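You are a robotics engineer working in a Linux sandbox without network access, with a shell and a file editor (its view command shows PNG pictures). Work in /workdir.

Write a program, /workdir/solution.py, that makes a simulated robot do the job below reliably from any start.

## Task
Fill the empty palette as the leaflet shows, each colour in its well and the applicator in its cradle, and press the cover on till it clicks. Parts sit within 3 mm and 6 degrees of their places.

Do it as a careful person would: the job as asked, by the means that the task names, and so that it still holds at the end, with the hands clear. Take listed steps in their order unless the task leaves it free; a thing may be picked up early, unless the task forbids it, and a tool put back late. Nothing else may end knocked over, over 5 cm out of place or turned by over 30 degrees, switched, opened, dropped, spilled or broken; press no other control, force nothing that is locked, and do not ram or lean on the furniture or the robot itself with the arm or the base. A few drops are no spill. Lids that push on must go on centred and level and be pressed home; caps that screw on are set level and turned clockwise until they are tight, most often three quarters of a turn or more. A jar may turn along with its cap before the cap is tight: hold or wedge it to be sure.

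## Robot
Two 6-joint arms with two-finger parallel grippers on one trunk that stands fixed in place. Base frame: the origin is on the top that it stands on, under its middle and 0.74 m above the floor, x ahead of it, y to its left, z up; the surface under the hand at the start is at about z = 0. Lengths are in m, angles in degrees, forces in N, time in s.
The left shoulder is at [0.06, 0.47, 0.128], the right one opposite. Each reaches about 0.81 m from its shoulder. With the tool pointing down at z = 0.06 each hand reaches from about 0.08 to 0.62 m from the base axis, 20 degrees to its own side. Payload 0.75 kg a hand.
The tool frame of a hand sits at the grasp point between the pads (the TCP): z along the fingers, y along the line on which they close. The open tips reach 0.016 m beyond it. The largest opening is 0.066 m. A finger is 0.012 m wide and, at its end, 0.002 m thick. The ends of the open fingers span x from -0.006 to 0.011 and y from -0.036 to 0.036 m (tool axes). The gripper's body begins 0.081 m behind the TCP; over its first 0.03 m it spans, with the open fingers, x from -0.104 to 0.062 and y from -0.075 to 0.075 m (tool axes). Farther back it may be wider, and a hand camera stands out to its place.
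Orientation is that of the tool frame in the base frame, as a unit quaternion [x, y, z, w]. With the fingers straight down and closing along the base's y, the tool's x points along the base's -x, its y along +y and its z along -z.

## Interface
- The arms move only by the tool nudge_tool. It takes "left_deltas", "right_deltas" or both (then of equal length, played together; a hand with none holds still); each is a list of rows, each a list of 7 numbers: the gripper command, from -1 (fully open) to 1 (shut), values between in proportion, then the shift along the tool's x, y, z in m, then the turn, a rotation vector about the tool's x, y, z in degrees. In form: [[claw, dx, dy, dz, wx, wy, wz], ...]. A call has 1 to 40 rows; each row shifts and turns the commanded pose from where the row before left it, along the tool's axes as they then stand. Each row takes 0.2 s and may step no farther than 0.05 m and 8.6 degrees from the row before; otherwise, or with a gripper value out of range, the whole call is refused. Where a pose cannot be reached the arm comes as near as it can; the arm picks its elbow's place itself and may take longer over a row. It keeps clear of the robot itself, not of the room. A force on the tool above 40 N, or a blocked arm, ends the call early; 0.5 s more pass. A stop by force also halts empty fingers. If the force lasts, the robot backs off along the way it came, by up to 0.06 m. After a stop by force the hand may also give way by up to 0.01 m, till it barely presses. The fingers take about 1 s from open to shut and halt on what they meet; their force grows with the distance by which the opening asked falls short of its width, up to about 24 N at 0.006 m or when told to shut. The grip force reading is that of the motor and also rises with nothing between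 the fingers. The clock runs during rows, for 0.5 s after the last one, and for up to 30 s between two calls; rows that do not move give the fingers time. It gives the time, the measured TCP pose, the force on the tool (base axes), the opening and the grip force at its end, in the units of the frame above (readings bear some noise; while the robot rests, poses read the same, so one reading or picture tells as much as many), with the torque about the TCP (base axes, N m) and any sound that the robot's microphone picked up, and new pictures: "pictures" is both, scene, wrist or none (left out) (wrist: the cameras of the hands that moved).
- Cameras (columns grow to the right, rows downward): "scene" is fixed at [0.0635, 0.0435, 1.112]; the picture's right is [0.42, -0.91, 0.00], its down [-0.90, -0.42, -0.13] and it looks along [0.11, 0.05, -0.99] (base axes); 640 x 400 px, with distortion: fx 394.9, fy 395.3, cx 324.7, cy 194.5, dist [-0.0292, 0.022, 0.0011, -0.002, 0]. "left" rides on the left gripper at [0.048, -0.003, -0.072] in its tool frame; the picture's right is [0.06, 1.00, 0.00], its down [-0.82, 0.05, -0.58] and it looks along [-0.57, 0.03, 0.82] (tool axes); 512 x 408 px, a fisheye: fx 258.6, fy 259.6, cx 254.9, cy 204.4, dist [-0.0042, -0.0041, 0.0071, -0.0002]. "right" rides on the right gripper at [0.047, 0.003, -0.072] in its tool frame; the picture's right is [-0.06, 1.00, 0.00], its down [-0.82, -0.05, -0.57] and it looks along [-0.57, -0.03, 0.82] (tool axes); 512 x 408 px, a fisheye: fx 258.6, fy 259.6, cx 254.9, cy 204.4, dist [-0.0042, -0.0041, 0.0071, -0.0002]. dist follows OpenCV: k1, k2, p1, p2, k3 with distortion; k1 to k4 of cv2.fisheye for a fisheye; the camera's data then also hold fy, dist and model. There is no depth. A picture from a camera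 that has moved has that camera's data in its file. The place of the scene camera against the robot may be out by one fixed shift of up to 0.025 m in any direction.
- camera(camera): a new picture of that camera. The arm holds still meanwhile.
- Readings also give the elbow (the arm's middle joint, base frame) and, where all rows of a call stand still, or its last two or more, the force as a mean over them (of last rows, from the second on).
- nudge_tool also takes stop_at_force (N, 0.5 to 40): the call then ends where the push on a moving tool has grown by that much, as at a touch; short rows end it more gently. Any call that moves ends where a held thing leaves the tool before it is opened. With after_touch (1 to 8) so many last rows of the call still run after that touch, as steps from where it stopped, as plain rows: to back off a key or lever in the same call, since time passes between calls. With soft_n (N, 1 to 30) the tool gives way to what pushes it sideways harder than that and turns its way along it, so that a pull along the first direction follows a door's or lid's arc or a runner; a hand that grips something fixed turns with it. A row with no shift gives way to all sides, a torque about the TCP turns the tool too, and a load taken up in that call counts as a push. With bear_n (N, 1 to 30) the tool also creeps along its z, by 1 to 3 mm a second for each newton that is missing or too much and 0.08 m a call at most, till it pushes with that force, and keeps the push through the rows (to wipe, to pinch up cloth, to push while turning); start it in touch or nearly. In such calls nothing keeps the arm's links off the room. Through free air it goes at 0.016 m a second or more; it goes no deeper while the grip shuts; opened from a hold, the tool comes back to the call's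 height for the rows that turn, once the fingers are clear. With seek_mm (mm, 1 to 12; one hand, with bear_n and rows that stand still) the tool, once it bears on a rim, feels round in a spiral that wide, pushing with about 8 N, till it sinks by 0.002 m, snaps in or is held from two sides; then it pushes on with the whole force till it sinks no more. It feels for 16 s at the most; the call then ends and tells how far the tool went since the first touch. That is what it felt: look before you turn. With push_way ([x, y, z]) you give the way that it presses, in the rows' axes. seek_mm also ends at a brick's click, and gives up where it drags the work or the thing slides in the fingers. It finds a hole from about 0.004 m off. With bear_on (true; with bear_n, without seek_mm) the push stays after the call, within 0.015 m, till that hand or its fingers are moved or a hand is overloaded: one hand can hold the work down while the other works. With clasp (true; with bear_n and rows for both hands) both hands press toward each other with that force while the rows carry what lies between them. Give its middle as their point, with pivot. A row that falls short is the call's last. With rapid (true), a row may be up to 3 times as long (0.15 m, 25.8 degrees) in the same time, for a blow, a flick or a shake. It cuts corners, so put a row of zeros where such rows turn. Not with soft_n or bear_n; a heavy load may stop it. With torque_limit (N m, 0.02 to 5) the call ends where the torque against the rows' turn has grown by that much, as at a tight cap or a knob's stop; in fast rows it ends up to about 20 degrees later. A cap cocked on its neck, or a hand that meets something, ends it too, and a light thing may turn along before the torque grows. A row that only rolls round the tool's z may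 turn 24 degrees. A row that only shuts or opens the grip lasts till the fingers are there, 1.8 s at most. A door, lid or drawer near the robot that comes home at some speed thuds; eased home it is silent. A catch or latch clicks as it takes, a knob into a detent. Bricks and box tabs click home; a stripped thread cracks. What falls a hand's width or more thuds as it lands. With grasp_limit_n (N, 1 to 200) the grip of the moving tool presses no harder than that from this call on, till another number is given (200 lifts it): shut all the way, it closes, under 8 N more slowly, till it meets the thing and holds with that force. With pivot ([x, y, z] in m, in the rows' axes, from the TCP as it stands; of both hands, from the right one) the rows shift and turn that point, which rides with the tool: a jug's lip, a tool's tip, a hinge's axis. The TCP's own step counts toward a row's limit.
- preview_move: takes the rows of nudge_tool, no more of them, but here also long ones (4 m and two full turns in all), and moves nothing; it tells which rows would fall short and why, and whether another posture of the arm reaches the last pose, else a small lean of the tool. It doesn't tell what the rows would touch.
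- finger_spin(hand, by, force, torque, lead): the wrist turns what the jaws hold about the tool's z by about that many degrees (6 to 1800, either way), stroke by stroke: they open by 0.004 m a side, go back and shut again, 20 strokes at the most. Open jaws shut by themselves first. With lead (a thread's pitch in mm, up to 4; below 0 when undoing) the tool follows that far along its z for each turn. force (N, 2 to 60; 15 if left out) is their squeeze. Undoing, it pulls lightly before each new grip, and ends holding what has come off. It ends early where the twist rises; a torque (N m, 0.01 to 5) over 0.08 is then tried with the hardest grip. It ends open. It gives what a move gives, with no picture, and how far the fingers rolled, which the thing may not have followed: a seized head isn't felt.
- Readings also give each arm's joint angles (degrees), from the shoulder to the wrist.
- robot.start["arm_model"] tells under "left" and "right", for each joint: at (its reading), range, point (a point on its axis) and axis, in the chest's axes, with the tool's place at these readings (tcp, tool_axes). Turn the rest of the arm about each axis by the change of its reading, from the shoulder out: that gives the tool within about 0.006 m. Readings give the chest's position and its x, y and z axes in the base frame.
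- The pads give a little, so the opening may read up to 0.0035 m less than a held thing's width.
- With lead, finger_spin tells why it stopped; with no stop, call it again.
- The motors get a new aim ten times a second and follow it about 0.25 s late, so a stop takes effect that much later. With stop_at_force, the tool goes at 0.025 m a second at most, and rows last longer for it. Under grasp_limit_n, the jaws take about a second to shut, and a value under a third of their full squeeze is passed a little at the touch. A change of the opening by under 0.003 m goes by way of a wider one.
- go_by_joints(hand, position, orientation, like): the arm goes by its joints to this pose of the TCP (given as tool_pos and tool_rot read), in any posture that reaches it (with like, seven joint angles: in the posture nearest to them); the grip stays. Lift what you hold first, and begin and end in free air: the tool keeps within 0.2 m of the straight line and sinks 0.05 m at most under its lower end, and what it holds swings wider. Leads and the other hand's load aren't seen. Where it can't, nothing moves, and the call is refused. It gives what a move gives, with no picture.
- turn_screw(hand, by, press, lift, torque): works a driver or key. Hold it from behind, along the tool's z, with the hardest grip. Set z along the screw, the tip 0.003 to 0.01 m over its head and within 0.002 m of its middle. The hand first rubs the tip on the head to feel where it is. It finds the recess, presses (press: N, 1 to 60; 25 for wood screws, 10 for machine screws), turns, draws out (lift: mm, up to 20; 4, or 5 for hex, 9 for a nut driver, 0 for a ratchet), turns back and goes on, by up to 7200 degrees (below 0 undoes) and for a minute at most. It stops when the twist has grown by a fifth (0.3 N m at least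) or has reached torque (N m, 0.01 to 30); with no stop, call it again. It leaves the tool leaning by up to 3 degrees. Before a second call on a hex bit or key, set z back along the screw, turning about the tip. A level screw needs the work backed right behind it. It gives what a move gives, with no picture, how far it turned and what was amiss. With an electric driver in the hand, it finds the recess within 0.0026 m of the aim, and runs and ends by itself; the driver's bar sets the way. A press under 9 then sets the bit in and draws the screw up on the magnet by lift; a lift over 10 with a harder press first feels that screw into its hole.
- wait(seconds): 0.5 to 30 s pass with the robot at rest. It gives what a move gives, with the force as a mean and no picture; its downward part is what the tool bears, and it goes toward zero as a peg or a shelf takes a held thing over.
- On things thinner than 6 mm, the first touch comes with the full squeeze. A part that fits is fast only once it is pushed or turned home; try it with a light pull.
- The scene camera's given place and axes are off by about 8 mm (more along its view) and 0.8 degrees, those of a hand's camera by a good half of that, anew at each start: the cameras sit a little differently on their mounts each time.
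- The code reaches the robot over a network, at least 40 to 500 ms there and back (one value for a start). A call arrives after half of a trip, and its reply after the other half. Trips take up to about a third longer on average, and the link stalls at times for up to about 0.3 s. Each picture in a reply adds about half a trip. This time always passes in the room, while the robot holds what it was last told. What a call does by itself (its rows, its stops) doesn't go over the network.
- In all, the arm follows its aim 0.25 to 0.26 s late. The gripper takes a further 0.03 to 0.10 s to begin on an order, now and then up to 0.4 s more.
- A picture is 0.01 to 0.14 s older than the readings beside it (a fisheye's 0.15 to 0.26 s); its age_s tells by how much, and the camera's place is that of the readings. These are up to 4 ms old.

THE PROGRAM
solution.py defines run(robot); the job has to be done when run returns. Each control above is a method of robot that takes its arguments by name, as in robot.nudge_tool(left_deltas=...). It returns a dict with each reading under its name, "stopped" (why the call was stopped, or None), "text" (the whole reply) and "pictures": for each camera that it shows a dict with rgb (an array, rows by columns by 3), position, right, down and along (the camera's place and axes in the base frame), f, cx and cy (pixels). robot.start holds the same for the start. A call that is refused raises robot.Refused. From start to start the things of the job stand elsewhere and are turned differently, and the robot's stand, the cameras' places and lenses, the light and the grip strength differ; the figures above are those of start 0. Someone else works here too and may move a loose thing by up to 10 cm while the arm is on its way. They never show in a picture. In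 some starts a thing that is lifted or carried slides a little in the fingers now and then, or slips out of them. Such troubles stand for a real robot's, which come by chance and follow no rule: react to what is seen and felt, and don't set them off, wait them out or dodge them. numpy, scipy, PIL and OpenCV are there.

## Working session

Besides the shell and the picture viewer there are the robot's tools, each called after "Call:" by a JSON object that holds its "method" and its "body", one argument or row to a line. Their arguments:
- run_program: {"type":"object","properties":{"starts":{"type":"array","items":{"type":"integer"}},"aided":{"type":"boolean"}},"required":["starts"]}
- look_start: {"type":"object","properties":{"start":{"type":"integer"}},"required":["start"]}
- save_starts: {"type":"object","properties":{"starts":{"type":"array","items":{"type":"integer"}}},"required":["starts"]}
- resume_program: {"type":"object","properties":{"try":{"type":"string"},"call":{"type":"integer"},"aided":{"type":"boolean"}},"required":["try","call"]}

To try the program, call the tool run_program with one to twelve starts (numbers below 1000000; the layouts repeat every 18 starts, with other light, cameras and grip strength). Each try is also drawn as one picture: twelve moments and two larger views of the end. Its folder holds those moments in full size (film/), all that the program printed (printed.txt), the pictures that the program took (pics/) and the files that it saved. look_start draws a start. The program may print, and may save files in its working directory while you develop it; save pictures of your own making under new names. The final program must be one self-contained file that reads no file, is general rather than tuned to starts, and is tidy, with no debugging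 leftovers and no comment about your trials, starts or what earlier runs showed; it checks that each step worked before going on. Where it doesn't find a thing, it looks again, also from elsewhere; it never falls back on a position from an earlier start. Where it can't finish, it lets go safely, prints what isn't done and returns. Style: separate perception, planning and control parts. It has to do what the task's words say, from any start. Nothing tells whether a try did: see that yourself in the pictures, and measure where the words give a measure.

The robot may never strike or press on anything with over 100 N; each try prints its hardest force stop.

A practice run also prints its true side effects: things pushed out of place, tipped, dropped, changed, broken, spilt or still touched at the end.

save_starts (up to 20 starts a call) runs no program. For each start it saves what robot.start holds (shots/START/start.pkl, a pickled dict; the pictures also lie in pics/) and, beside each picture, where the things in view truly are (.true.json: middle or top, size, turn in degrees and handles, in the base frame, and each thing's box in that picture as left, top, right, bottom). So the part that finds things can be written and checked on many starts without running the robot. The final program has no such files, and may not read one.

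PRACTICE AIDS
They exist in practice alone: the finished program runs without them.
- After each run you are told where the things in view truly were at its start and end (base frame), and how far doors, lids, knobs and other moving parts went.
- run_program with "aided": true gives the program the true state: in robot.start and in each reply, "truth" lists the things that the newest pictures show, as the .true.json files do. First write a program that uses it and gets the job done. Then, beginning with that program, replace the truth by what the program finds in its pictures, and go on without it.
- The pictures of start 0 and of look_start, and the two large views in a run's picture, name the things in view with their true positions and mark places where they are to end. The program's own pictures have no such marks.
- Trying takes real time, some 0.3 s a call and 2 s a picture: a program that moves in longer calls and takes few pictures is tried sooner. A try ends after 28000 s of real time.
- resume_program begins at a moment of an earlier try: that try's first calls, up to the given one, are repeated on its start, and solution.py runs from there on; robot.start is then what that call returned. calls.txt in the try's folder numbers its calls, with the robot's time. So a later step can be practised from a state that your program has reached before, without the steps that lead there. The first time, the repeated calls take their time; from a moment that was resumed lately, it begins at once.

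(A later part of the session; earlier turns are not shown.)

```bash
cd /workdir && cat src/b_see.py src/b_t.py src/b_u.py
```

```text
# ----------------------------------------------------------------------------------------------
# Perception: pictures and edges
# ----------------------------------------------------------------------------------------------

def sample(image, pixels):
    grid = np.asarray(pixels, np.float32)
    shape = grid.shape[:-1]
    if grid.size == 0:
        return np.zeros(shape + image.shape[2:], image.dtype)
    grid = grid.reshape(-1, shape[-1] if shape else 1, 2)
    values = cv2.remap(image, grid[..., 0], grid[..., 1], cv2.INTER_LINEAR)
    return values.reshape(shape + image.shape[2:])


class Picture:
    """A hand camera's picture, the camera's pose and a mask of what the hand leaves in view."""

    def __init__(self, shot, pose, cast=DECK_TINT):
        self.cast = cast
        self.rgb = cv2.GaussianBlur(shot["rgb"].astype(np.float32), (0, 0), 0.5)
        self.grey = self.rgb.mean(2)
        self.pose = pose
        self.focal = np.array([shot["f"], shot["fy"]], float)
        self.middle = np.array([shot["cx"], shot["cy"]], float)
        self.lens = np.r_[np.asarray(shot["dist"], float)[3::-1], 1.0]
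        self.clear = np.zeros(self.grey.shape, np.float32)
        cv2.circle(self.clear, tuple(self.middle.astype(int).tolist()), int(1.06 * shot["f"]), 1.0, -1)
        self.clear[:3] = self.clear[-3:] = self.clear[:, :3] = self.clear[:, -3:] = 0

    @property
    def eye(self):
        return self.pose[:3, 3]

    def pixels(self, points):
        local = (np.asarray(points, float) - self.eye) @ self.pose[:3, :3]
        radius = norm(local[..., :2], axis=-1, keepdims=True) + 1e-12
        angle = np.minimum(np.arctan2(radius, local[..., 2:]), 1.9)
        bent = angle * np.polyval(self.lens, angle ** 2)
        return self.middle + self.focal * local[..., :2] * bent / radius

    def rays(self, pixels):
        plane = (np.asarray(pixels, float) - self.middle) / self.focal
        bent = norm(plane, axis=-1, keepdims=True) + 1e-12
        angle = bent
        for _ in range(4):
            angle = bent / np.polyval(self.lens, angle ** 2)
        return np.concatenate([plane / bent * np.sin(angle), np.cos(angle)], -1) @ self.pose[:3, :3].T

    def shows(self, pixels):
        return sample(self.clear, pixels) > 0.99

    def colours(self, points):
        """Colours at these points, NaN where they are out of view."""
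        pixels = self.pixels(points)
        return np.where(self.shows(pixels)[..., None], sample(self.rgb, pixels), np.nan)

    def hide(self, points, margin=4, convex=True):
        outline = np.round(self.pixels(points)).astype(np.int32)
        outline = cv2.convexHull(outline) if convex else outline
        cv2.fillPoly(self.clear, [outline], 0.0)
        cv2.polylines(self.clear, [outline], True, 0.0, 2 * margin)

    def hide_fingers(self, tool, opening):
        corners = np.array(FINGER_OUTLINE) + [0, opening / 2, 0]
        outline = np.vstack([along(a, b, np.arange(8) / 8)
                             for a, b in zip(corners, np.roll(corners, -1, 0))])
        for side in (1, -1):
            self.hide(carry(tool, outline * [1, side, 1]), convex=False)

    def chart(self, frame, half, step):
        """The x-y plane of frame seen square on: colours, where they are valid, and the points."""
        x, y = np.meshgrid(*(np.arange(-h, h + step / 2, step) for h in half))
        points = carry(frame, np.stack([x, y, 0 * x], -1))
        pixels = self.pixels(points)
        return sample(self.rgb, pixels), self.shows(pixels), points


def meet_plane(frame, eye, rays, z):
    """Where rays from eye meet the planes at height z of frame, as x and y in that frame."""
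    origin = (eye - frame[:3, 3]) @ frame[:3, :3]
    ways = rays @ frame[:3, :3]
    return origin[:2] + ways[:, :2] * ((z - origin[2]) / ways[:, 2])[:, None]


def first_edges(picture, starts, ends, signal=None, share=0.3, floor=3.0):
    """The first marked edge on each line from starts to ends (pixels), and which lines have one.

    With a signal image an edge is a rise of it; without, any change of colour.
    """
    count = int(np.clip(2 * norm(ends - starts, axis=1).max(), 8, 160))
    step = (ends - starts) / count
    path = starts[:, None] + np.arange(count + 1)[None, :, None] * step[:, None]
    half = 0.6 * unit(step)[:, None]
    if signal is None:
        change = norm(sample(picture.rgb, path + half) - sample(picture.rgb, path - half), axis=2) / 1.7
    else:
        change = sample(signal, path + half) - sample(signal, path - half)
    change = change * np.logical_and.accumulate(picture.shows(path), axis=1)
    before, here, after = change[:, :-2], change[:, 1:-1], change[:, 2:]
    least = np.maximum(share * change.max(1, keepdims=True), floor)
    peaks = (here >= before) & (here > after) & (here > least) & (after != 0)
    line, index = np.arange(len(starts)), peaks.argmax(1)
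    a, b, c = before[line, index], here[line, index], after[line, index]
    place = index + 1 + np.clip(0.5 * (a - c) / np.minimum(a - 2 * b + c, -1e-6), -0.5, 0.5)
    return starts + place[:, None] * step, peaks.any(1)


def locate_camera_on_hand(shots, opening, nominal):
    """The camera's pose in the tool frame, from the outline of the fingers in its pictures."""
    picture = Picture({**shots[0], "rgb": np.max([s["rgb"] for s in shots], 0)}, nominal)
    shares = np.linspace(0, 1, 14)
    edges = [(along(a, b, shares) + [0, opening / 2, 0]) * [1, side, 1]
             for side in (1, -1) for a, b in FINGER_EDGES]
    inner = np.repeat([[0.002, side * (opening / 2 + 0.005), 0.0] for side in (1, -1)], 3 * len(shares), 0)
    points = np.vstack(edges)
    tangents = np.vstack([np.gradient(picture.pixels(edge), axis=0) for edge in edges])
    normals = unit(tangents[:, ::-1] * [1, -1])
    normals *= np.sign(np.sum((picture.pixels(points) - picture.pixels(inner)) * normals, 1))[:, None]

    shifts = np.array(list(product(np.arange(-0.018, 0.0181, 0.0015), repeat=3)))
    pixels = picture.pixels(points[None] - shifts[:, None])
    shade = np.log(picture.grey + 10)
    contrast = sample(shade, pixels + 3 * normals) - sample(shade, pixels - 3 * normals)
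    picture.pose = shifted(nominal, shifts[np.minimum(contrast, 0.8).sum(1).argmax()])

    for reach in (5, 3):
        start, pixels = picture.pose, picture.pixels(points)
        found, valid = first_edges(picture, pixels - reach * normals, pixels + reach * normals,
                                   picture.grey, share=0.8)

        def misfit(x):
            picture.pose = start @ twist(x)
            return np.sum((picture.pixels(points) - found) * normals, 1)[valid]

        _, error, _ = robust_fit(misfit, [0.01] * 3 + [0.002] * 3, (2, 1, 0.5, 0.5))
    return picture.pose if np.sum(np.abs(error) < 1) > 0.6 * len(points) else None

# ----------------------------------------------------------------------------------------------
# Perception: applicator and cover
# ----------------------------------------------------------------------------------------------

def find_handles(picture, around, reach):
    """Level poses of all that looks like the applicator's pink handle, at the height of around."""
    step = 0.0005 + reach / 400
    image, valid, points = picture.chart(rigid(None, around), (reach, reach), step)
    if not valid.any():
        return []
    pink = cv2.GaussianBlur(picture.cast[1] - tint(image)[..., 1], (0, 0), 0.7)
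    patches = cv2.morphologyEx(((pink > 0.11) & valid).astype(np.uint8), cv2.MORPH_CLOSE, np.ones((3, 3)))
    count, labels, stats, _ = cv2.connectedComponentsWithStats(patches)
    poses = []
    for label in range(1, count):
        if not 3e-4 < stats[label, cv2.CC_STAT_AREA] * step ** 2 < 1.5e-3:
            continue
        patch = labels == label
        patch &= pink > 0.5 * np.percentile(pink[patch], 70)
        middle = points[patch].mean(0)
        body = points[patch] - middle
        way, across, _ = np.linalg.svd(body, full_matrices=False)[2]
        ends = np.percentile(body @ way, [1, 99])
        whole = valid[cv2.dilate(patch.astype(np.uint8), np.ones((5, 5))) > 0].all()
        if whole and np.std(body @ across) < 0.004 and abs(np.ptp(ends) / HANDLE_LENGTH - 1) < 0.15:
            pose = flat(*(middle + ends.mean() * way)[:2], heading(way), around[2])
            poses.append(pose @ flat(slide_of_handle(picture, pose) or 0.0, 0, 0))
    return poses


def slide_of_handle(picture, pose):
    """How far the applicator has slid along its length from pose, or None if its ends do not show."""
    places = np.arange(-0.065, 0.065, 0.0004)
    colours = picture.colours(carry(pose, np.outer(places, [1, 0, 0]) + APPLICATOR_RADIUS * UP))
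    pink = np.convolve(picture.cast[1] - tint(colours)[:, 1] > 0.11, np.ones(7), "same") > 3
    if not pink.any() or abs(np.ptp(places[pink]) - HANDLE_LENGTH) > 0.008:
        return None
    return places[pink][[0, -1]].mean()


def fit_cover(picture, guess, spread, reaches):
    """The cover's pose near guess, or None. Its gold frame is a band that is warmer than both its sides.

    spread tells how far it may have shifted and turned about its knob, reaches how far to search in
    each pass. The last pass goes by the band's inner edge alone, which is the sharper one.
    """
    half, knob = PALETTE_HALF - COVER_WALL, rigid(None, KNOB_MIDDLE * UP)
    outline = rectangle(half, 0.004)
    outline = outline[np.min(np.abs(outline[:, :2]) / half, 1) < 0.85]
    normals = np.sign(outline) * (np.abs(outline) > [*(half - 1e-6), 1])
    offsets = np.sum(outline * normals, 1)
    warmth, pose = tint(picture.rgb)[..., 0], guess
    for reach in reaches:
        heights = FRAME_HEIGHT * (normals @ carry(inv(pose), picture.eye) > offsets)
        inner = outline + heights[:, None] * UP
        outer = outline + (FRAME_HEIGHT - heights[:, None]) * UP + COVER_WALL * normals
        slides = np.linspace(-reach, reach, 61)[:, None] * normals[:, None]
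        pixels = picture.pixels(carry(pose, np.stack([inner, outer])[:, :, None] + slides))
        blur = 30 * max(0.1, 0.001 / reach)
        rise, fall = blur * gaussian_filter1d(sample(warmth, pixels), blur, order=1, mode="nearest")
        shows = picture.shows(pixels).all(0)
        score = shows * (rise if reach == reaches[-1] else np.minimum(rise, -fall) + 0.3 * (rise - fall))
        seen, best = shows[:, 15:-15].all(1), score.argmax(1)
        valid = seen & (score.max(1) > 0.015) & (0 < best) & (best < 60)
        if valid.sum() < 25:
            return None
        rays = picture.rays(pixels[0, valid, best[valid]])

        def misfit(x):
            met = meet_plane(pose @ knob @ twist(x) @ inv(knob), picture.eye, rays, heights[valid])
            return np.sum(met * normals[valid, :2], 1) - offsets[valid]

        x, error, _ = robust_fit(misfit, spread, np.geomspace(reach / 2, max(reach / 10, 0.0005), 5))
        pose = pose @ knob @ twist(x) @ inv(knob)
    fitting = normals[valid][np.abs(error) < 0.0015]
    return pose if len(fitting) > 0.6 * seen.sum() and np.abs(fitting[:, :2]).sum(0).min() >= 6 else None

# ----------------------------------------------------------------------------------------------
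# Perception: the table as a whole, and the leaflet
# ----------------------------------------------------------------------------------------------

class TableMap:
    """The warmth of the table top, pieced together from pictures."""
    STEP, FRAME, HALF = 0.002, flat(0.34, 0, 0, 0.006), (0.40, 0.60)

    def __init__(self, pictures):
        total, weights = 0.0, 1e-3
        for picture in pictures:
            image, valid, points = picture.chart(self.FRAME, self.HALF, self.STEP)
            weight = valid / norm(points - picture.eye, axis=2) ** 6
            total, weights = total + weight * (tint(image)[..., 0] - picture.cast[0]), weights + weight
        self.warmth = np.where(weights > 1, total / weights, np.nan).astype(np.float32)

    @staticmethod
    def border(outside):
        return outside(2) - outside(-2)

    @staticmethod
    def band(outside):
        return 0.7 * (outside(0) - np.maximum(outside(8), outside(-8)))

    def match(self, half, yaws, outline, allowed, sides=(1, 1, 1, 1)):
        """The pose of the rectangle whose edges look most like outline, or None.

        outline rates the warmth across an edge, given as a function of the cells outside it.
        sides weighs its edges at +x, -x, +y and -y; allowed tells where its middle may be.
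        """
        x, y = np.meshgrid(*[np.arange(-0.62, 0.62, self.STEP)] * 2)
        grid = np.stack([x, y, 0 * x], -1)
        reach = np.round(np.array(half) / self.STEP).astype(int)
        best, best_score = None, 0.4
        for yaw in np.radians(yaws):
            points = carry(self.FRAME @ flat(0, 0, yaw), grid)
            cells = (points[..., :2] - self.FRAME[:2, 3] + self.HALF) / self.STEP
            turned = cv2.remap(self.warmth, cells.astype(np.float32), None, cv2.INTER_LINEAR, borderValue=np.nan)
            score = 0.0
            for weight, (axis, way) in zip(sides, ((1, 1), (1, -1), (0, 1), (0, -1))):
                rating = np.nan_to_num(outline(lambda cells: np.roll(turned, -cells * way, axis)))
                size = (1, 2 * reach[1] + 1) if axis else (2 * reach[0] + 1, 1)
                edge = cv2.blur(np.tanh(rating / 0.12), size)
                score = score + weight / sum(sides) * np.roll(edge, -way * reach[1 - axis], axis)
            score = score * allowed(points)
            place = np.unravel_index(score.argmax(), score.shape)
            if score[place] > best_score:
                best, best_score = flat(*points[place][:2], yaw), score[place]
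        return best

    def pan_tray(self):
        return self.match(PAN_TRAY_HALF, np.arange(-45, 45, 2), self.border, lambda p: p[..., 1] > 0)

    def cover_tray(self):
        return self.match(COVER_TRAY_HALF, np.arange(0, 180, 3), self.border, lambda p: p[..., 1] < -0.1)

    def cover(self):
        return self.match(PALETTE_HALF - COVER_WALL / 2, np.arange(0, 180, 3), self.band, lambda p: 1)

    def leaflet(self):
        """The leaflet's pose: the origin in the middle of its front edge, x pointing behind it."""
        depth = 0.012
        pose = self.match((depth, LEAFLET_HALF), np.arange(-20, 20.1, 1), self.border,
                          lambda p: p[..., 0] > 0.45, (0, 4, 1, 1))
        return None if pose is None else pose @ flat(-depth, 0, 0)


def read_leaflet(picture, leaflet):
    """The shade for each well, from the leaflet's drawing of the palette from above, or None."""
    step, rise = 0.0005, unit(np.array([LEAFLET_LEAN, 0, 1]))
    face = leaflet @ rigid(np.c_[[0, -1, 0], rise, np.cross([0, -1, 0], rise)])
    drawing = face @ rigid(None, DRAWING_MIDDLE)
    image, valid, points = picture.chart(drawing, (0.06, 0.05), step)
    rings = roundness(image, valid, DRAWING_SCALE * PAN_RADIUS / step)
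    shifts = np.array(list(product(np.arange(-0.009, 0.009, step), repeat=2)))
    dots = DRAWING_SCALE * WELLS[:, :2] + shifts[:, None]
    scores = sample(rings, (dots + (0.06, 0.05)) / step)
    best = scores.sum(1).argmax()
    drawing = drawing @ flat(*shifts[best], 0)
    colours = picture.colours(carry(drawing, DRAWING_SCALE * (WELLS[:, None] + 0.006 * ring(8))))
    deck = in_view(picture.colours(carry(drawing, DRAWING_SCALE * BETWEEN_WELLS)))
    if np.isnan(colours).any() or np.median(scores[best]) < 0.01:
        return None
    looks = (tint(np.median(colours, 1)) - tint(np.median(deck, 0))) * PRINT_GAIN + PRINT_OFFSET
    costs = np.array([shade_costs(np.r_[look, 0.05], blur=1.5) for look in looks])
    wells, shades = linear_sum_assignment(costs)
    return [list(SHADES)[shade] for shade in shades] if costs[wells, shades].max() < 8 else None
```

```bash
cd /workdir && cat src/b_sf.py src/c_model.py
```

```text
# ----------------------------------------------------------------------------------------------
# Perception: pans and their shades
# ----------------------------------------------------------------------------------------------

def tint(colours):
    """Warmth (red against blue), greenness and lightness of colours, as logarithms."""
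    red, green, blue = np.moveaxis(np.log(np.asarray(colours) + 12.0), -1, 0)
    return np.stack([red - blue, green - (red + blue) / 2, (red + green + blue) / 3], -1)


def in_view(colours):
    colours = colours.reshape(-1, 3)
    return colours[~np.isnan(colours[:, 0])]


def shade_costs(look, blur=1.0):
    """How badly a look matches each of the shades; a good match costs less than about 6."""
    means = np.array(list(SHADES.values()))
    warm, green = np.abs(means[:, :2]).T
    spread = np.c_[0.045 + 0.09 * warm + 0.04 * green, 0.016 + 0.07 * green + 0.015 * warm,
                   0.09 + 0.25 * means[:, 3], 0.045 + 0 * warm]
    return np.sum(3 * np.log1p(((look - means) / (blur * spread)) ** 2 / 4), 1)


def disc_outline(picture, frame, radius, span, signal=None, count=40):
    """Rays to the edge of the disc around frame's origin, sought within span times its radius.

    Also gives how much of that edge should be in view.
    """
    starts, rim, ends = (picture.pixels(carry(frame, ring(count) * radius * s)) for s in (span[0], 1, span[1]))
    found, valid = first_edges(picture, starts, ends, signal)
    return picture.rays(found[valid]), np.mean(picture.shows(starts) & picture.shows(rim))


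def fit_disc(picture, frame, reach=0.004, swell=0.0008):
    """Slide frame in its own plane onto the top of the pan that is about reach from its origin.

    On pale shades the outline may be that of the metal rim, so the radius is uncertain by swell.
    Also gives the share of the outline that bears the fit out.
    """
    pixel = norm(frame[:3, 3] - picture.eye) / picture.focal[0]
    for span in ((0.15, 1.7), (0.6, 1.35), (0.78, 1.22)):
        rays, _ = disc_outline(picture, frame, POWDER_RADIUS, span)
        if len(rays) < 12:
            return frame, 0.0
        met = meet_plane(frame, picture.eye, rays, 0.0)
        wide = 0.15 * POWDER_RADIUS * (span[1] - span[0])
        x, error, _ = robust_fit(lambda x: norm(met - x[:2], axis=1) - POWDER_RADIUS - x[2],
                                 [reach, reach, swell], np.geomspace(wide, max(0.25 * wide, 0.4 * pixel), 4))
        frame = frame @ flat(*x[:2], 0)
    return frame, np.sum(np.abs(error) < max(0.9 * pixel, 0.0006)) / 40


def fit_seated_disc(pictures):
    """The pose, with its tilt, of a pan's top near the origin of the pictures' frame; or None."""
    pose = np.eye(4)
    for span, scales in (((0.3, 1.45), (2e-3, 1e-3, 1e-3)), ((0.75, 1.25), (7e-4, 4e-4, 4e-4))):
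        outlines = [(picture.eye, disc_outline(picture, pose, POWDER_RADIUS, span, count=60)[0])
                    for picture in pictures]

        def misfit(x):
            met = np.vstack([meet_plane(pose @ twist([*x[:5], 0]), eye, rays, 0.0) for eye, rays in outlines])
            return norm(met, axis=1) - POWDER_RADIUS - x[5]

        x, error, _ = robust_fit(misfit, [0.004, 0.004, 0.002, 0.2, 0.2, 0.002], scales)
        pose = pose @ twist([*x[:5], 0])
    return pose if np.sum(np.abs(error) < 0.0006) > 25 * len(pictures) else None


@dataclass(eq=False)
class Disc:
    """A pan's top or an empty well as one picture shows it."""
    centre: np.ndarray
    eye: np.ndarray
    look: np.ndarray
    support: float
    distinct: bool
    clipped: bool

    @property
    def dark(self):
        return self.look[2] < -0.6 and norm(self.look[:2]) < 0.3


def measure_disc(picture, centre):
    """The level disc of a pan's size near centre, or None."""
    frame, support = fit_disc(picture, rigid(None, centre), reach=0.01, swell=0.00025)
    centre = frame[:3, 3]
    inside = in_view(picture.colours(centre + np.vstack([ring(12) * r for r in (0.003, 0.006, 0.009)])))
    around = in_view(picture.colours(centre + ring(32) * 0.034 - PAN_HEIGHT * UP))
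    rims = picture.colours(centre + ring(24)[:, None] * np.linspace(0.7, 1.4, 9)[:, None] * POWDER_RADIUS)
    rims = rims[~np.isnan(rims).any((1, 2))] + 25
    if support < 0.45 or len(inside) < 24 or len(around) < 8 or len(rims) < 12:
        return None
    colour = np.median(inside, 0)
    sheen = np.percentile(norm(np.log((inside + 25) / (colour + 25)), axis=1), 80)
    contrast = np.percentile(norm(np.log(rims / rims[:, :1]), axis=2).max(1), 15)
    if contrast < 0.06 or sheen > 0.33:
        return None
    look = np.r_[tint(colour) - [*picture.cast, tint(np.median(around, 0))[2]], sheen]
    return Disc(centre, picture.eye.copy(), look, support, contrast > 0.08 + 1.7 * sheen, colour.max() > 247)


def roundness(image, valid, radius):
    """How strongly each pixel is ringed by an edge at this radius (pixels) around a plain middle."""
    shade = np.log(cv2.GaussianBlur(image, (0, 0), 0.7) + 25)
    gx, gy = (cv2.Sobel(shade, cv2.CV_32F, *order, scale=1 / 8) for order in ((1, 0), (0, 1)))
    size = valid.shape[::-1]
    valid = cv2.erode(valid.astype(np.float32), np.ones((5, 5), np.uint8))

    def fetch(values, offset):
        return cv2.warpAffine(values, np.c_[np.eye(2), -offset], size)

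    rims = []
    for way in ring(16)[:, :2]:
        edge = norm(gx * np.float32(way[0]) + gy * np.float32(way[1]), axis=2) * valid
        rims.append(np.max([fetch(edge, way * radius * s) for s in (0.9, 1.0, 1.12)], 0))
    core = cv2.getStructuringElement(cv2.MORPH_ELLIPSE, (int(0.6 * radius) * 2 + 1,) * 2).astype(np.float32)
    busy = cv2.filter2D(np.sqrt(np.sum(gx ** 2 + gy ** 2, 2)), -1, core / core.sum())
    return (np.sort(rims, 0)[2:8].mean(0) - busy) * valid


def peaks_of(score, least, apart):
    best = cv2.dilate(score, np.ones((2 * apart + 1,) * 2, np.uint8))
    rows, columns = np.nonzero((score == best) & (score > least))
    order = np.argsort(-score[rows, columns])[:60]
    return list(zip(rows[order], columns[order]))


def find_discs(picture):
    """All pans and wells that the picture shows well."""
    step, reach = 0.0015, 1.5 * picture.eye[2]
    image, valid, points = picture.chart(flat(*picture.eye[:2], 0, 0.015), (reach, reach), step)
    valid &= norm(points[..., :2] - picture.eye[:2], axis=2) < reach
    discs = []
    for place in peaks_of(roundness(image, valid, POWDER_RADIUS / step), 0.012, 8):
        disc = measure_disc(picture, points[place])
        if disc and disc.distinct and all(norm(disc.centre - other.centre) > 0.02 for other in discs):
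            discs.append(disc)
    return discs


# ----------------------------------------------------------------------------------------------
# Perception: the palette
# ----------------------------------------------------------------------------------------------

def site_outlines(picture, palette, sites, filled, span):
    """Rays to the outlines of the wells or pans at these sites, each ray's site, and the shares in view."""
    tops = sites + np.where(filled, SEATED_TOP, (FLOOR_Z + DECK_Z) / 2)[:, None] * UP
    outlines = [disc_outline(picture, palette @ rigid(None, top), POWDER_RADIUS, span,
                             None if full else picture.grey) for top, full in zip(tops, filled)]
    rays, shares = zip(*outlines)
    return np.vstack(rays), np.repeat(np.arange(len(sites)), [len(r) for r in rays]), np.array(shares)


def site_misfit(picture, palette, rays, sites, filled, swell):
    """How far each ray passes outside its well or pan; these look larger by swell."""
    def outside(z, radius):
        return norm(meet_plane(palette, picture.eye, rays, z) - sites[:, :2], axis=1) - radius

    well = np.maximum(outside(FLOOR_Z, INLAY_RADIUS), outside(DECK_Z, WELL_RADIUS))
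    return np.where(filled, outside(SEATED_TOP, POWDER_RADIUS) - swell[1], well - swell[0])


def bears_out(picture, palette, filled, swell, whole):
    """Whether the wells are seen where this pose puts them, and it is not off by a row or a column."""
    kinds = np.pad(filled.reshape(3, 4), 1, "edge").ravel()
    rays, owner, shares = site_outlines(picture, palette, LATTICE, kinds, (0.65, 1.25))
    error = site_misfit(picture, palette, rays, LATTICE[owner], kinds[owner], swell)
    limit = max(0.0011, 0.9 * norm(palette[:3, 3] - picture.eye) / picture.focal[0])
    support = np.bincount(owner, np.abs(error) < limit, len(LATTICE)) / 40
    votes = ((shares > 0.4) * np.where(support > 0.5 * shares, 1, -1)).reshape(5, 6)
    seen, missed = votes[1:4, 1:5] > 0, votes[1:4, 1:5] < 0
    if seen.sum() < 3 or missed.sum() > 0.3 * seen.sum():
        return False
    if whole and not (seen.any(0).all() and seen.any(1).all() and seen.sum() > 7):
        return False
    return all(votes[row:row + 3, column:column + 4].sum() <= seen.sum() - missed.sum()
               for row, column in product(range(3), repeat=2))


def fit_palette(picture, guess, filled, whole=False):
    """The palette's pose near guess from the outlines of its wells and pans, or None.

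    filled tells for each well whether it holds a pan. Also gives the fit's information matrix.
    """
    pose = guess
    for span, scales in (((0.1, 1.9), (4e-3, 2e-3, 1e-3)), ((0.45, 1.4), (1e-3, 6e-4, 4e-4)),
                         ((0.65, 1.25), (4e-4, 3e-4, 3e-4))):
        rays, owner, _ = site_outlines(picture, pose, WELLS, filled, span)
        if len(rays) < 50:
            return None
        x, _, information = robust_fit(
            lambda x: site_misfit(picture, pose @ twist(x), rays, WELLS[owner], filled[owner], x[6:]),
            [0.02] * 3 + [0.1] * 3 + [0.0003] * 2, np.repeat(scales, 2))
        pose = pose @ twist(x)
    if pose[2, 2] < np.cos(0.2) or not bears_out(picture, pose, filled, x[6:], whole):
        return None
    return pose, inv(inv(information)[:6, :6])


def lattice_poses(picture):
    """Level poses of the palette that put its wells on the discs in the picture, the best first."""
    centres = np.array([at_height(disc.eye, disc.centre, 0.013) @ [1, 1j, 0] for disc in find_discs(picture)])
    wells, found = WELLS @ [1, 1j, 0], []
    for first, second in product(centres, repeat=2):
        if not 0.039 < abs(second - first) < 0.053 or (second - first).real < 0:
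            continue
        for well in wells[np.arange(12) % 4 < 3]:
            turn = (second - first) / abs(second - first)
            origin = first - well * turn
            for limit in (0.013, 0.010):
                apart = np.abs((origin + turn * wells)[:, None] - centres)
                hit = apart.min(1) < limit
                if hit.sum() < 6:
                    break
                model, seen = wells[hit], centres[apart.argmin(1)[hit]]
                turn = np.exp(1j * np.angle(np.vdot(model - model.mean(), seen - seen.mean())))
                origin = seen.mean() - model.mean() * turn
            else:
                score = np.sum(1 - (apart.min(1)[hit] / 0.013) ** 2)
                found.append((score, flat(origin.real, origin.imag, np.angle(turn))))
    poses = []
    for _, pose in sorted(found, key=lambda entry: -entry[0]):
        if all(np.abs(gap(pose, other)).max() > 0.02 for other in poses):
            poses.append(pose)
    return poses


def deck_colours(picture, palette):
    return in_view(picture.colours(carry(palette, BETWEEN_WELLS + DECK_Z * UP)))


def cradle_likeness(picture, palette):
    """The share of the strip where the cradle would be that has the deck's colour."""
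    strip = [(x, y, DECK_Z) for x in np.linspace(-0.088, 0.088, 23) for y in (-0.0645, -0.070, -0.074)]
    deck, strip = deck_colours(picture, palette), in_view(picture.colours(carry(palette, strip)))
    if len(deck) == 0 or len(strip) < 20:
        return np.nan
    change = np.abs(tint(strip) - tint(np.median(deck, 0)))
    return np.mean((change[:, 0] < 0.065) & (change[:, 2] < 0.3))


def find_palette(picture, filled, before=None):
    """Like fit_palette, wherever the palette lies; its pose before settles a doubt about its way round."""
    for pose in lattice_poses(picture)[:4]:
        turned = pose @ flat(0, 2 * WELLS[4, 1], np.pi)
        fits = [fit for guess in (pose, turned) if (fit := fit_palette(picture, guess, filled, whole=True))]
        if len(fits) == 1 and 1 < filled.sum() < 11:
            return fits[0]
        if len(fits) == 2:
            lead = cradle_likeness(picture, fits[0][0]) - cradle_likeness(picture, fits[1][0])
            if before is not None:
                lead = np.nan_to_num(lead) + 0.5 * pose[:3, 0] @ before[:3, 0]
            return fits[int(lead < 0)] if abs(lead) > 0.25 else None
    return None

# ----------------------------------------------------------------------------------------------
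# Perception: where the hands truly are
# ----------------------------------------------------------------------------------------------

SIDES = ("right", "left")
TURNING_JOINTS = [0, 1, 3, 4, 5, 6]


def read_tool(reply, side):
    return rigid(Rotation.from_quat(reply[f"{side}_tool_rot"]).as_matrix(), reply[f"{side}_tool_pos"])


class Chain:
    """An arm's kinematics, from the model that the robot gives of itself."""

    def __init__(self, start, side):
        model = start["arm_model"][side]
        chest = rigid(np.transpose(start["chest axes"]), start["chest position"])
        self.zero = np.radians(model["at"])[TURNING_JOINTS]
        self.limits = np.radians(model["range"])[TURNING_JOINTS]
        self.points = carry(chest, model["point"])[TURNING_JOINTS]
        self.axes = unit(np.array(model["axis"])[TURNING_JOINTS] @ chest[:3, :3].T)
        self.tool = chest @ rigid(np.transpose(model["tool_axes"]), model["tcp"])
        self.shoulder = self.points[1]
        self.wrist_length = norm(self.points[4] - self.tool[:3, 3])

    def links(self, joints):
        """The tool's pose, and the axes of the joints with a point on each."""
        pose, axes, points = np.eye(4), [], []
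        for axis, point, angle in zip(self.axes, self.points, joints - self.zero):
            axes.append(pose[:3, :3] @ axis)
            points.append(carry(pose, point))
            turn = twist([0, 0, 0, *(axis * angle)])
            turn[:3, 3] = point - turn[:3, :3] @ point
            pose = pose @ turn
        return pose @ self.tool, np.array(axes), np.array(points)

    def forward(self, joints):
        return self.links(joints)[0]

    def slopes(self, joints):
        pose, axes, points = self.links(joints)
        return pose, np.hstack([np.cross(axes, pose[:3, 3] - points), axes]).T

    def wrist(self, tool):
        """The way from the shoulder to the wrist."""
        return tool[:3, 3] - self.wrist_length * tool[:3, 2] - self.shoulder

    def posture(self, tool):
        """Rough joint angles, elbow up, for a tool that points down."""
        outward, sense = heading(self.wrist(tool)), self.axes[0, 2]
        roll = wrap(outward - heading(-tool[:3, 0]))
        return np.r_[sense * outward, np.radians([20, 70, 0, 90]), sense * roll]

    def inverse(self, goal, near):
        joints = np.array(near, float)
        for _ in range(25):
            pose, slope = self.slopes(joints)
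            error = gap(goal, pose)
            if np.abs(error).max() < 1e-6:
                break
            step = np.linalg.solve(slope.T @ slope + 1e-5 * np.eye(6), slope.T @ error)
            joints += step / max(1.0, np.abs(step).max() / 0.5)
            joints[2] = np.clip(joints[2], *self.limits[2])
        return joints


@dataclass
class View:
    """A hand camera's shot with the readings that go with it."""
    side: str
    shot: dict
    joints: np.ndarray
    opening: float


class Calibration:
    """A Kalman filter over the palette's pose and each arm's errors, and the cameras' traits.

    An arm's errors are an offset at each joint, a pose between tool and fingers, and a shift of
    its foot.
    """

    def __init__(self, start):
        self.chains = {side: Chain(start, side) for side in SIDES}
        self.parts = {"left": slice(3, 18), "right": slice(18, 33)}
        arm = np.r_[np.radians([1.5, 1.2, 1.2, 3.0, 2.5, 2.5]), [0.0015] * 3, np.radians([0.5] * 3),
                    0.003, 0.003, 0.001]
        self.state = np.zeros(33)
        for part in self.parts.values():
            self.state[part.start + 6] = TIP_X
        self.covariance = np.diag(np.r_[1.0, 1.0, 1.0, arm, arm] ** 2)
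        self.tuned = set()
        self.casts = dict.fromkeys(SIDES, DECK_TINT)
        self.mounts, self.first_shots = {}, start["pictures"]
        for side in SIDES:
            shot = self.first_shots[side]
            camera = rigid(np.transpose([shot["right"], shot["down"], shot["along"]]), shot["position"])
            self.mounts[side] = inv(read_tool(start, side) @ flat(TIP_X, 0, 0)) @ camera

    @property
    def palette(self):
        return flat(*self.state[:3])

    def hand(self, side, joints, state=None):
        """The fingers' true pose at these joint readings."""
        errors = (self.state if state is None else state)[self.parts[side]]
        return shifted(self.chains[side].forward(joints + errors[:6]) @ twist(errors[6:12]), errors[12:])

    def joints(self, side, hand, near=None):
        """The joint readings at which the fingers truly have this pose."""
        chain, errors = self.chains[side], self.state[self.parts[side]]
        tool = shifted(hand, -errors[12:]) @ inv(twist(errors[6:12]))
        return chain.inverse(tool, chain.posture(tool) if near is None else near + errors[:6]) - errors[:6]

    def picture(self, view, fingers_hidden=True):
        hand = self.hand(view.side, view.joints)
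        picture = Picture(view.shot, hand @ self.mounts[view.side], self.casts[view.side])
        if fingers_hidden:
            picture.hide_fingers(hand, view.opening)
        return picture

    def field_of_view(self, side, opening):
        """A picture in the hand's own frame, to tell what would show past the fingers."""
        picture = Picture(self.first_shots[side], self.mounts[side])
        picture.hide_fingers(np.eye(4), opening)
        return picture

    def take_mount(self, views):
        """Locate a camera on its hand from views with the fingers open; tells whether that worked."""
        side = views[0].side
        mount = locate_camera_on_hand([view.shot for view in views], views[0].opening, self.mounts[side])
        if mount is not None:
            self.mounts[side] = mount
        return mount is not None

    def take_cast(self, views):
        """Learn a camera's colour cast from views of the palette's deck."""
        deck = np.vstack([deck_colours(self.picture(view), self.palette) for view in views])
        if len(deck):
            unclipped = deck.max(1) <= max(245, np.percentile(deck.max(1), 20))
            self.casts[views[0].side] = np.median(tint(deck[unclipped]), 0)[:2]

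    def observe(self, view, palette, information):
        """Take in the palette's pose as a view shows it.

        Gives the pose at which that hand, staying close to where it is, will meet the palette.
        """
        in_hand = inv(self.hand(view.side, view.joints)) @ palette

        def misfit(state):
            return untwist(inv(flat(*state[:3])) @ self.hand(view.side, view.joints, state) @ in_hand)

        noise = 4 * inv(information) + np.diag(np.square([0.0006] * 3 + [0.002] * 3))
        error, slope = jacobian(misfit, self.state)
        drift = np.zeros(len(self.state))
        drift[self.parts[view.side]][:6] = np.radians(0.04)
        for slid in (0.0003, 0.003, 0.1):
            drift[:3] = slid, slid, 5 * slid
            covariance = self.covariance + np.diag(drift ** 2)
            if error @ np.linalg.solve(slope @ covariance @ slope.T + noise, error) < 22:
                break
        if slid == 0.1 or not self.tuned:
            self.state[:3] = *palette[:2, 3], heading(palette[:3, 0])
        state = self.state
        for _ in range(3):
            error, slope = jacobian(misfit, state)
            gain = covariance @ slope.T @ inv(slope @ covariance @ slope.T + noise)
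            state = self.state - gain @ (error + slope @ (self.state - state))
        self.state, self.covariance = state, covariance - gain @ slope @ covariance
        self.tuned.add(view.side)
        local = np.diag(np.square([0.002] * 3 + [0.008] * 3))
        return self.palette @ twist(local @ np.linalg.solve(local + 4 * inv(information), misfit(state)))
```

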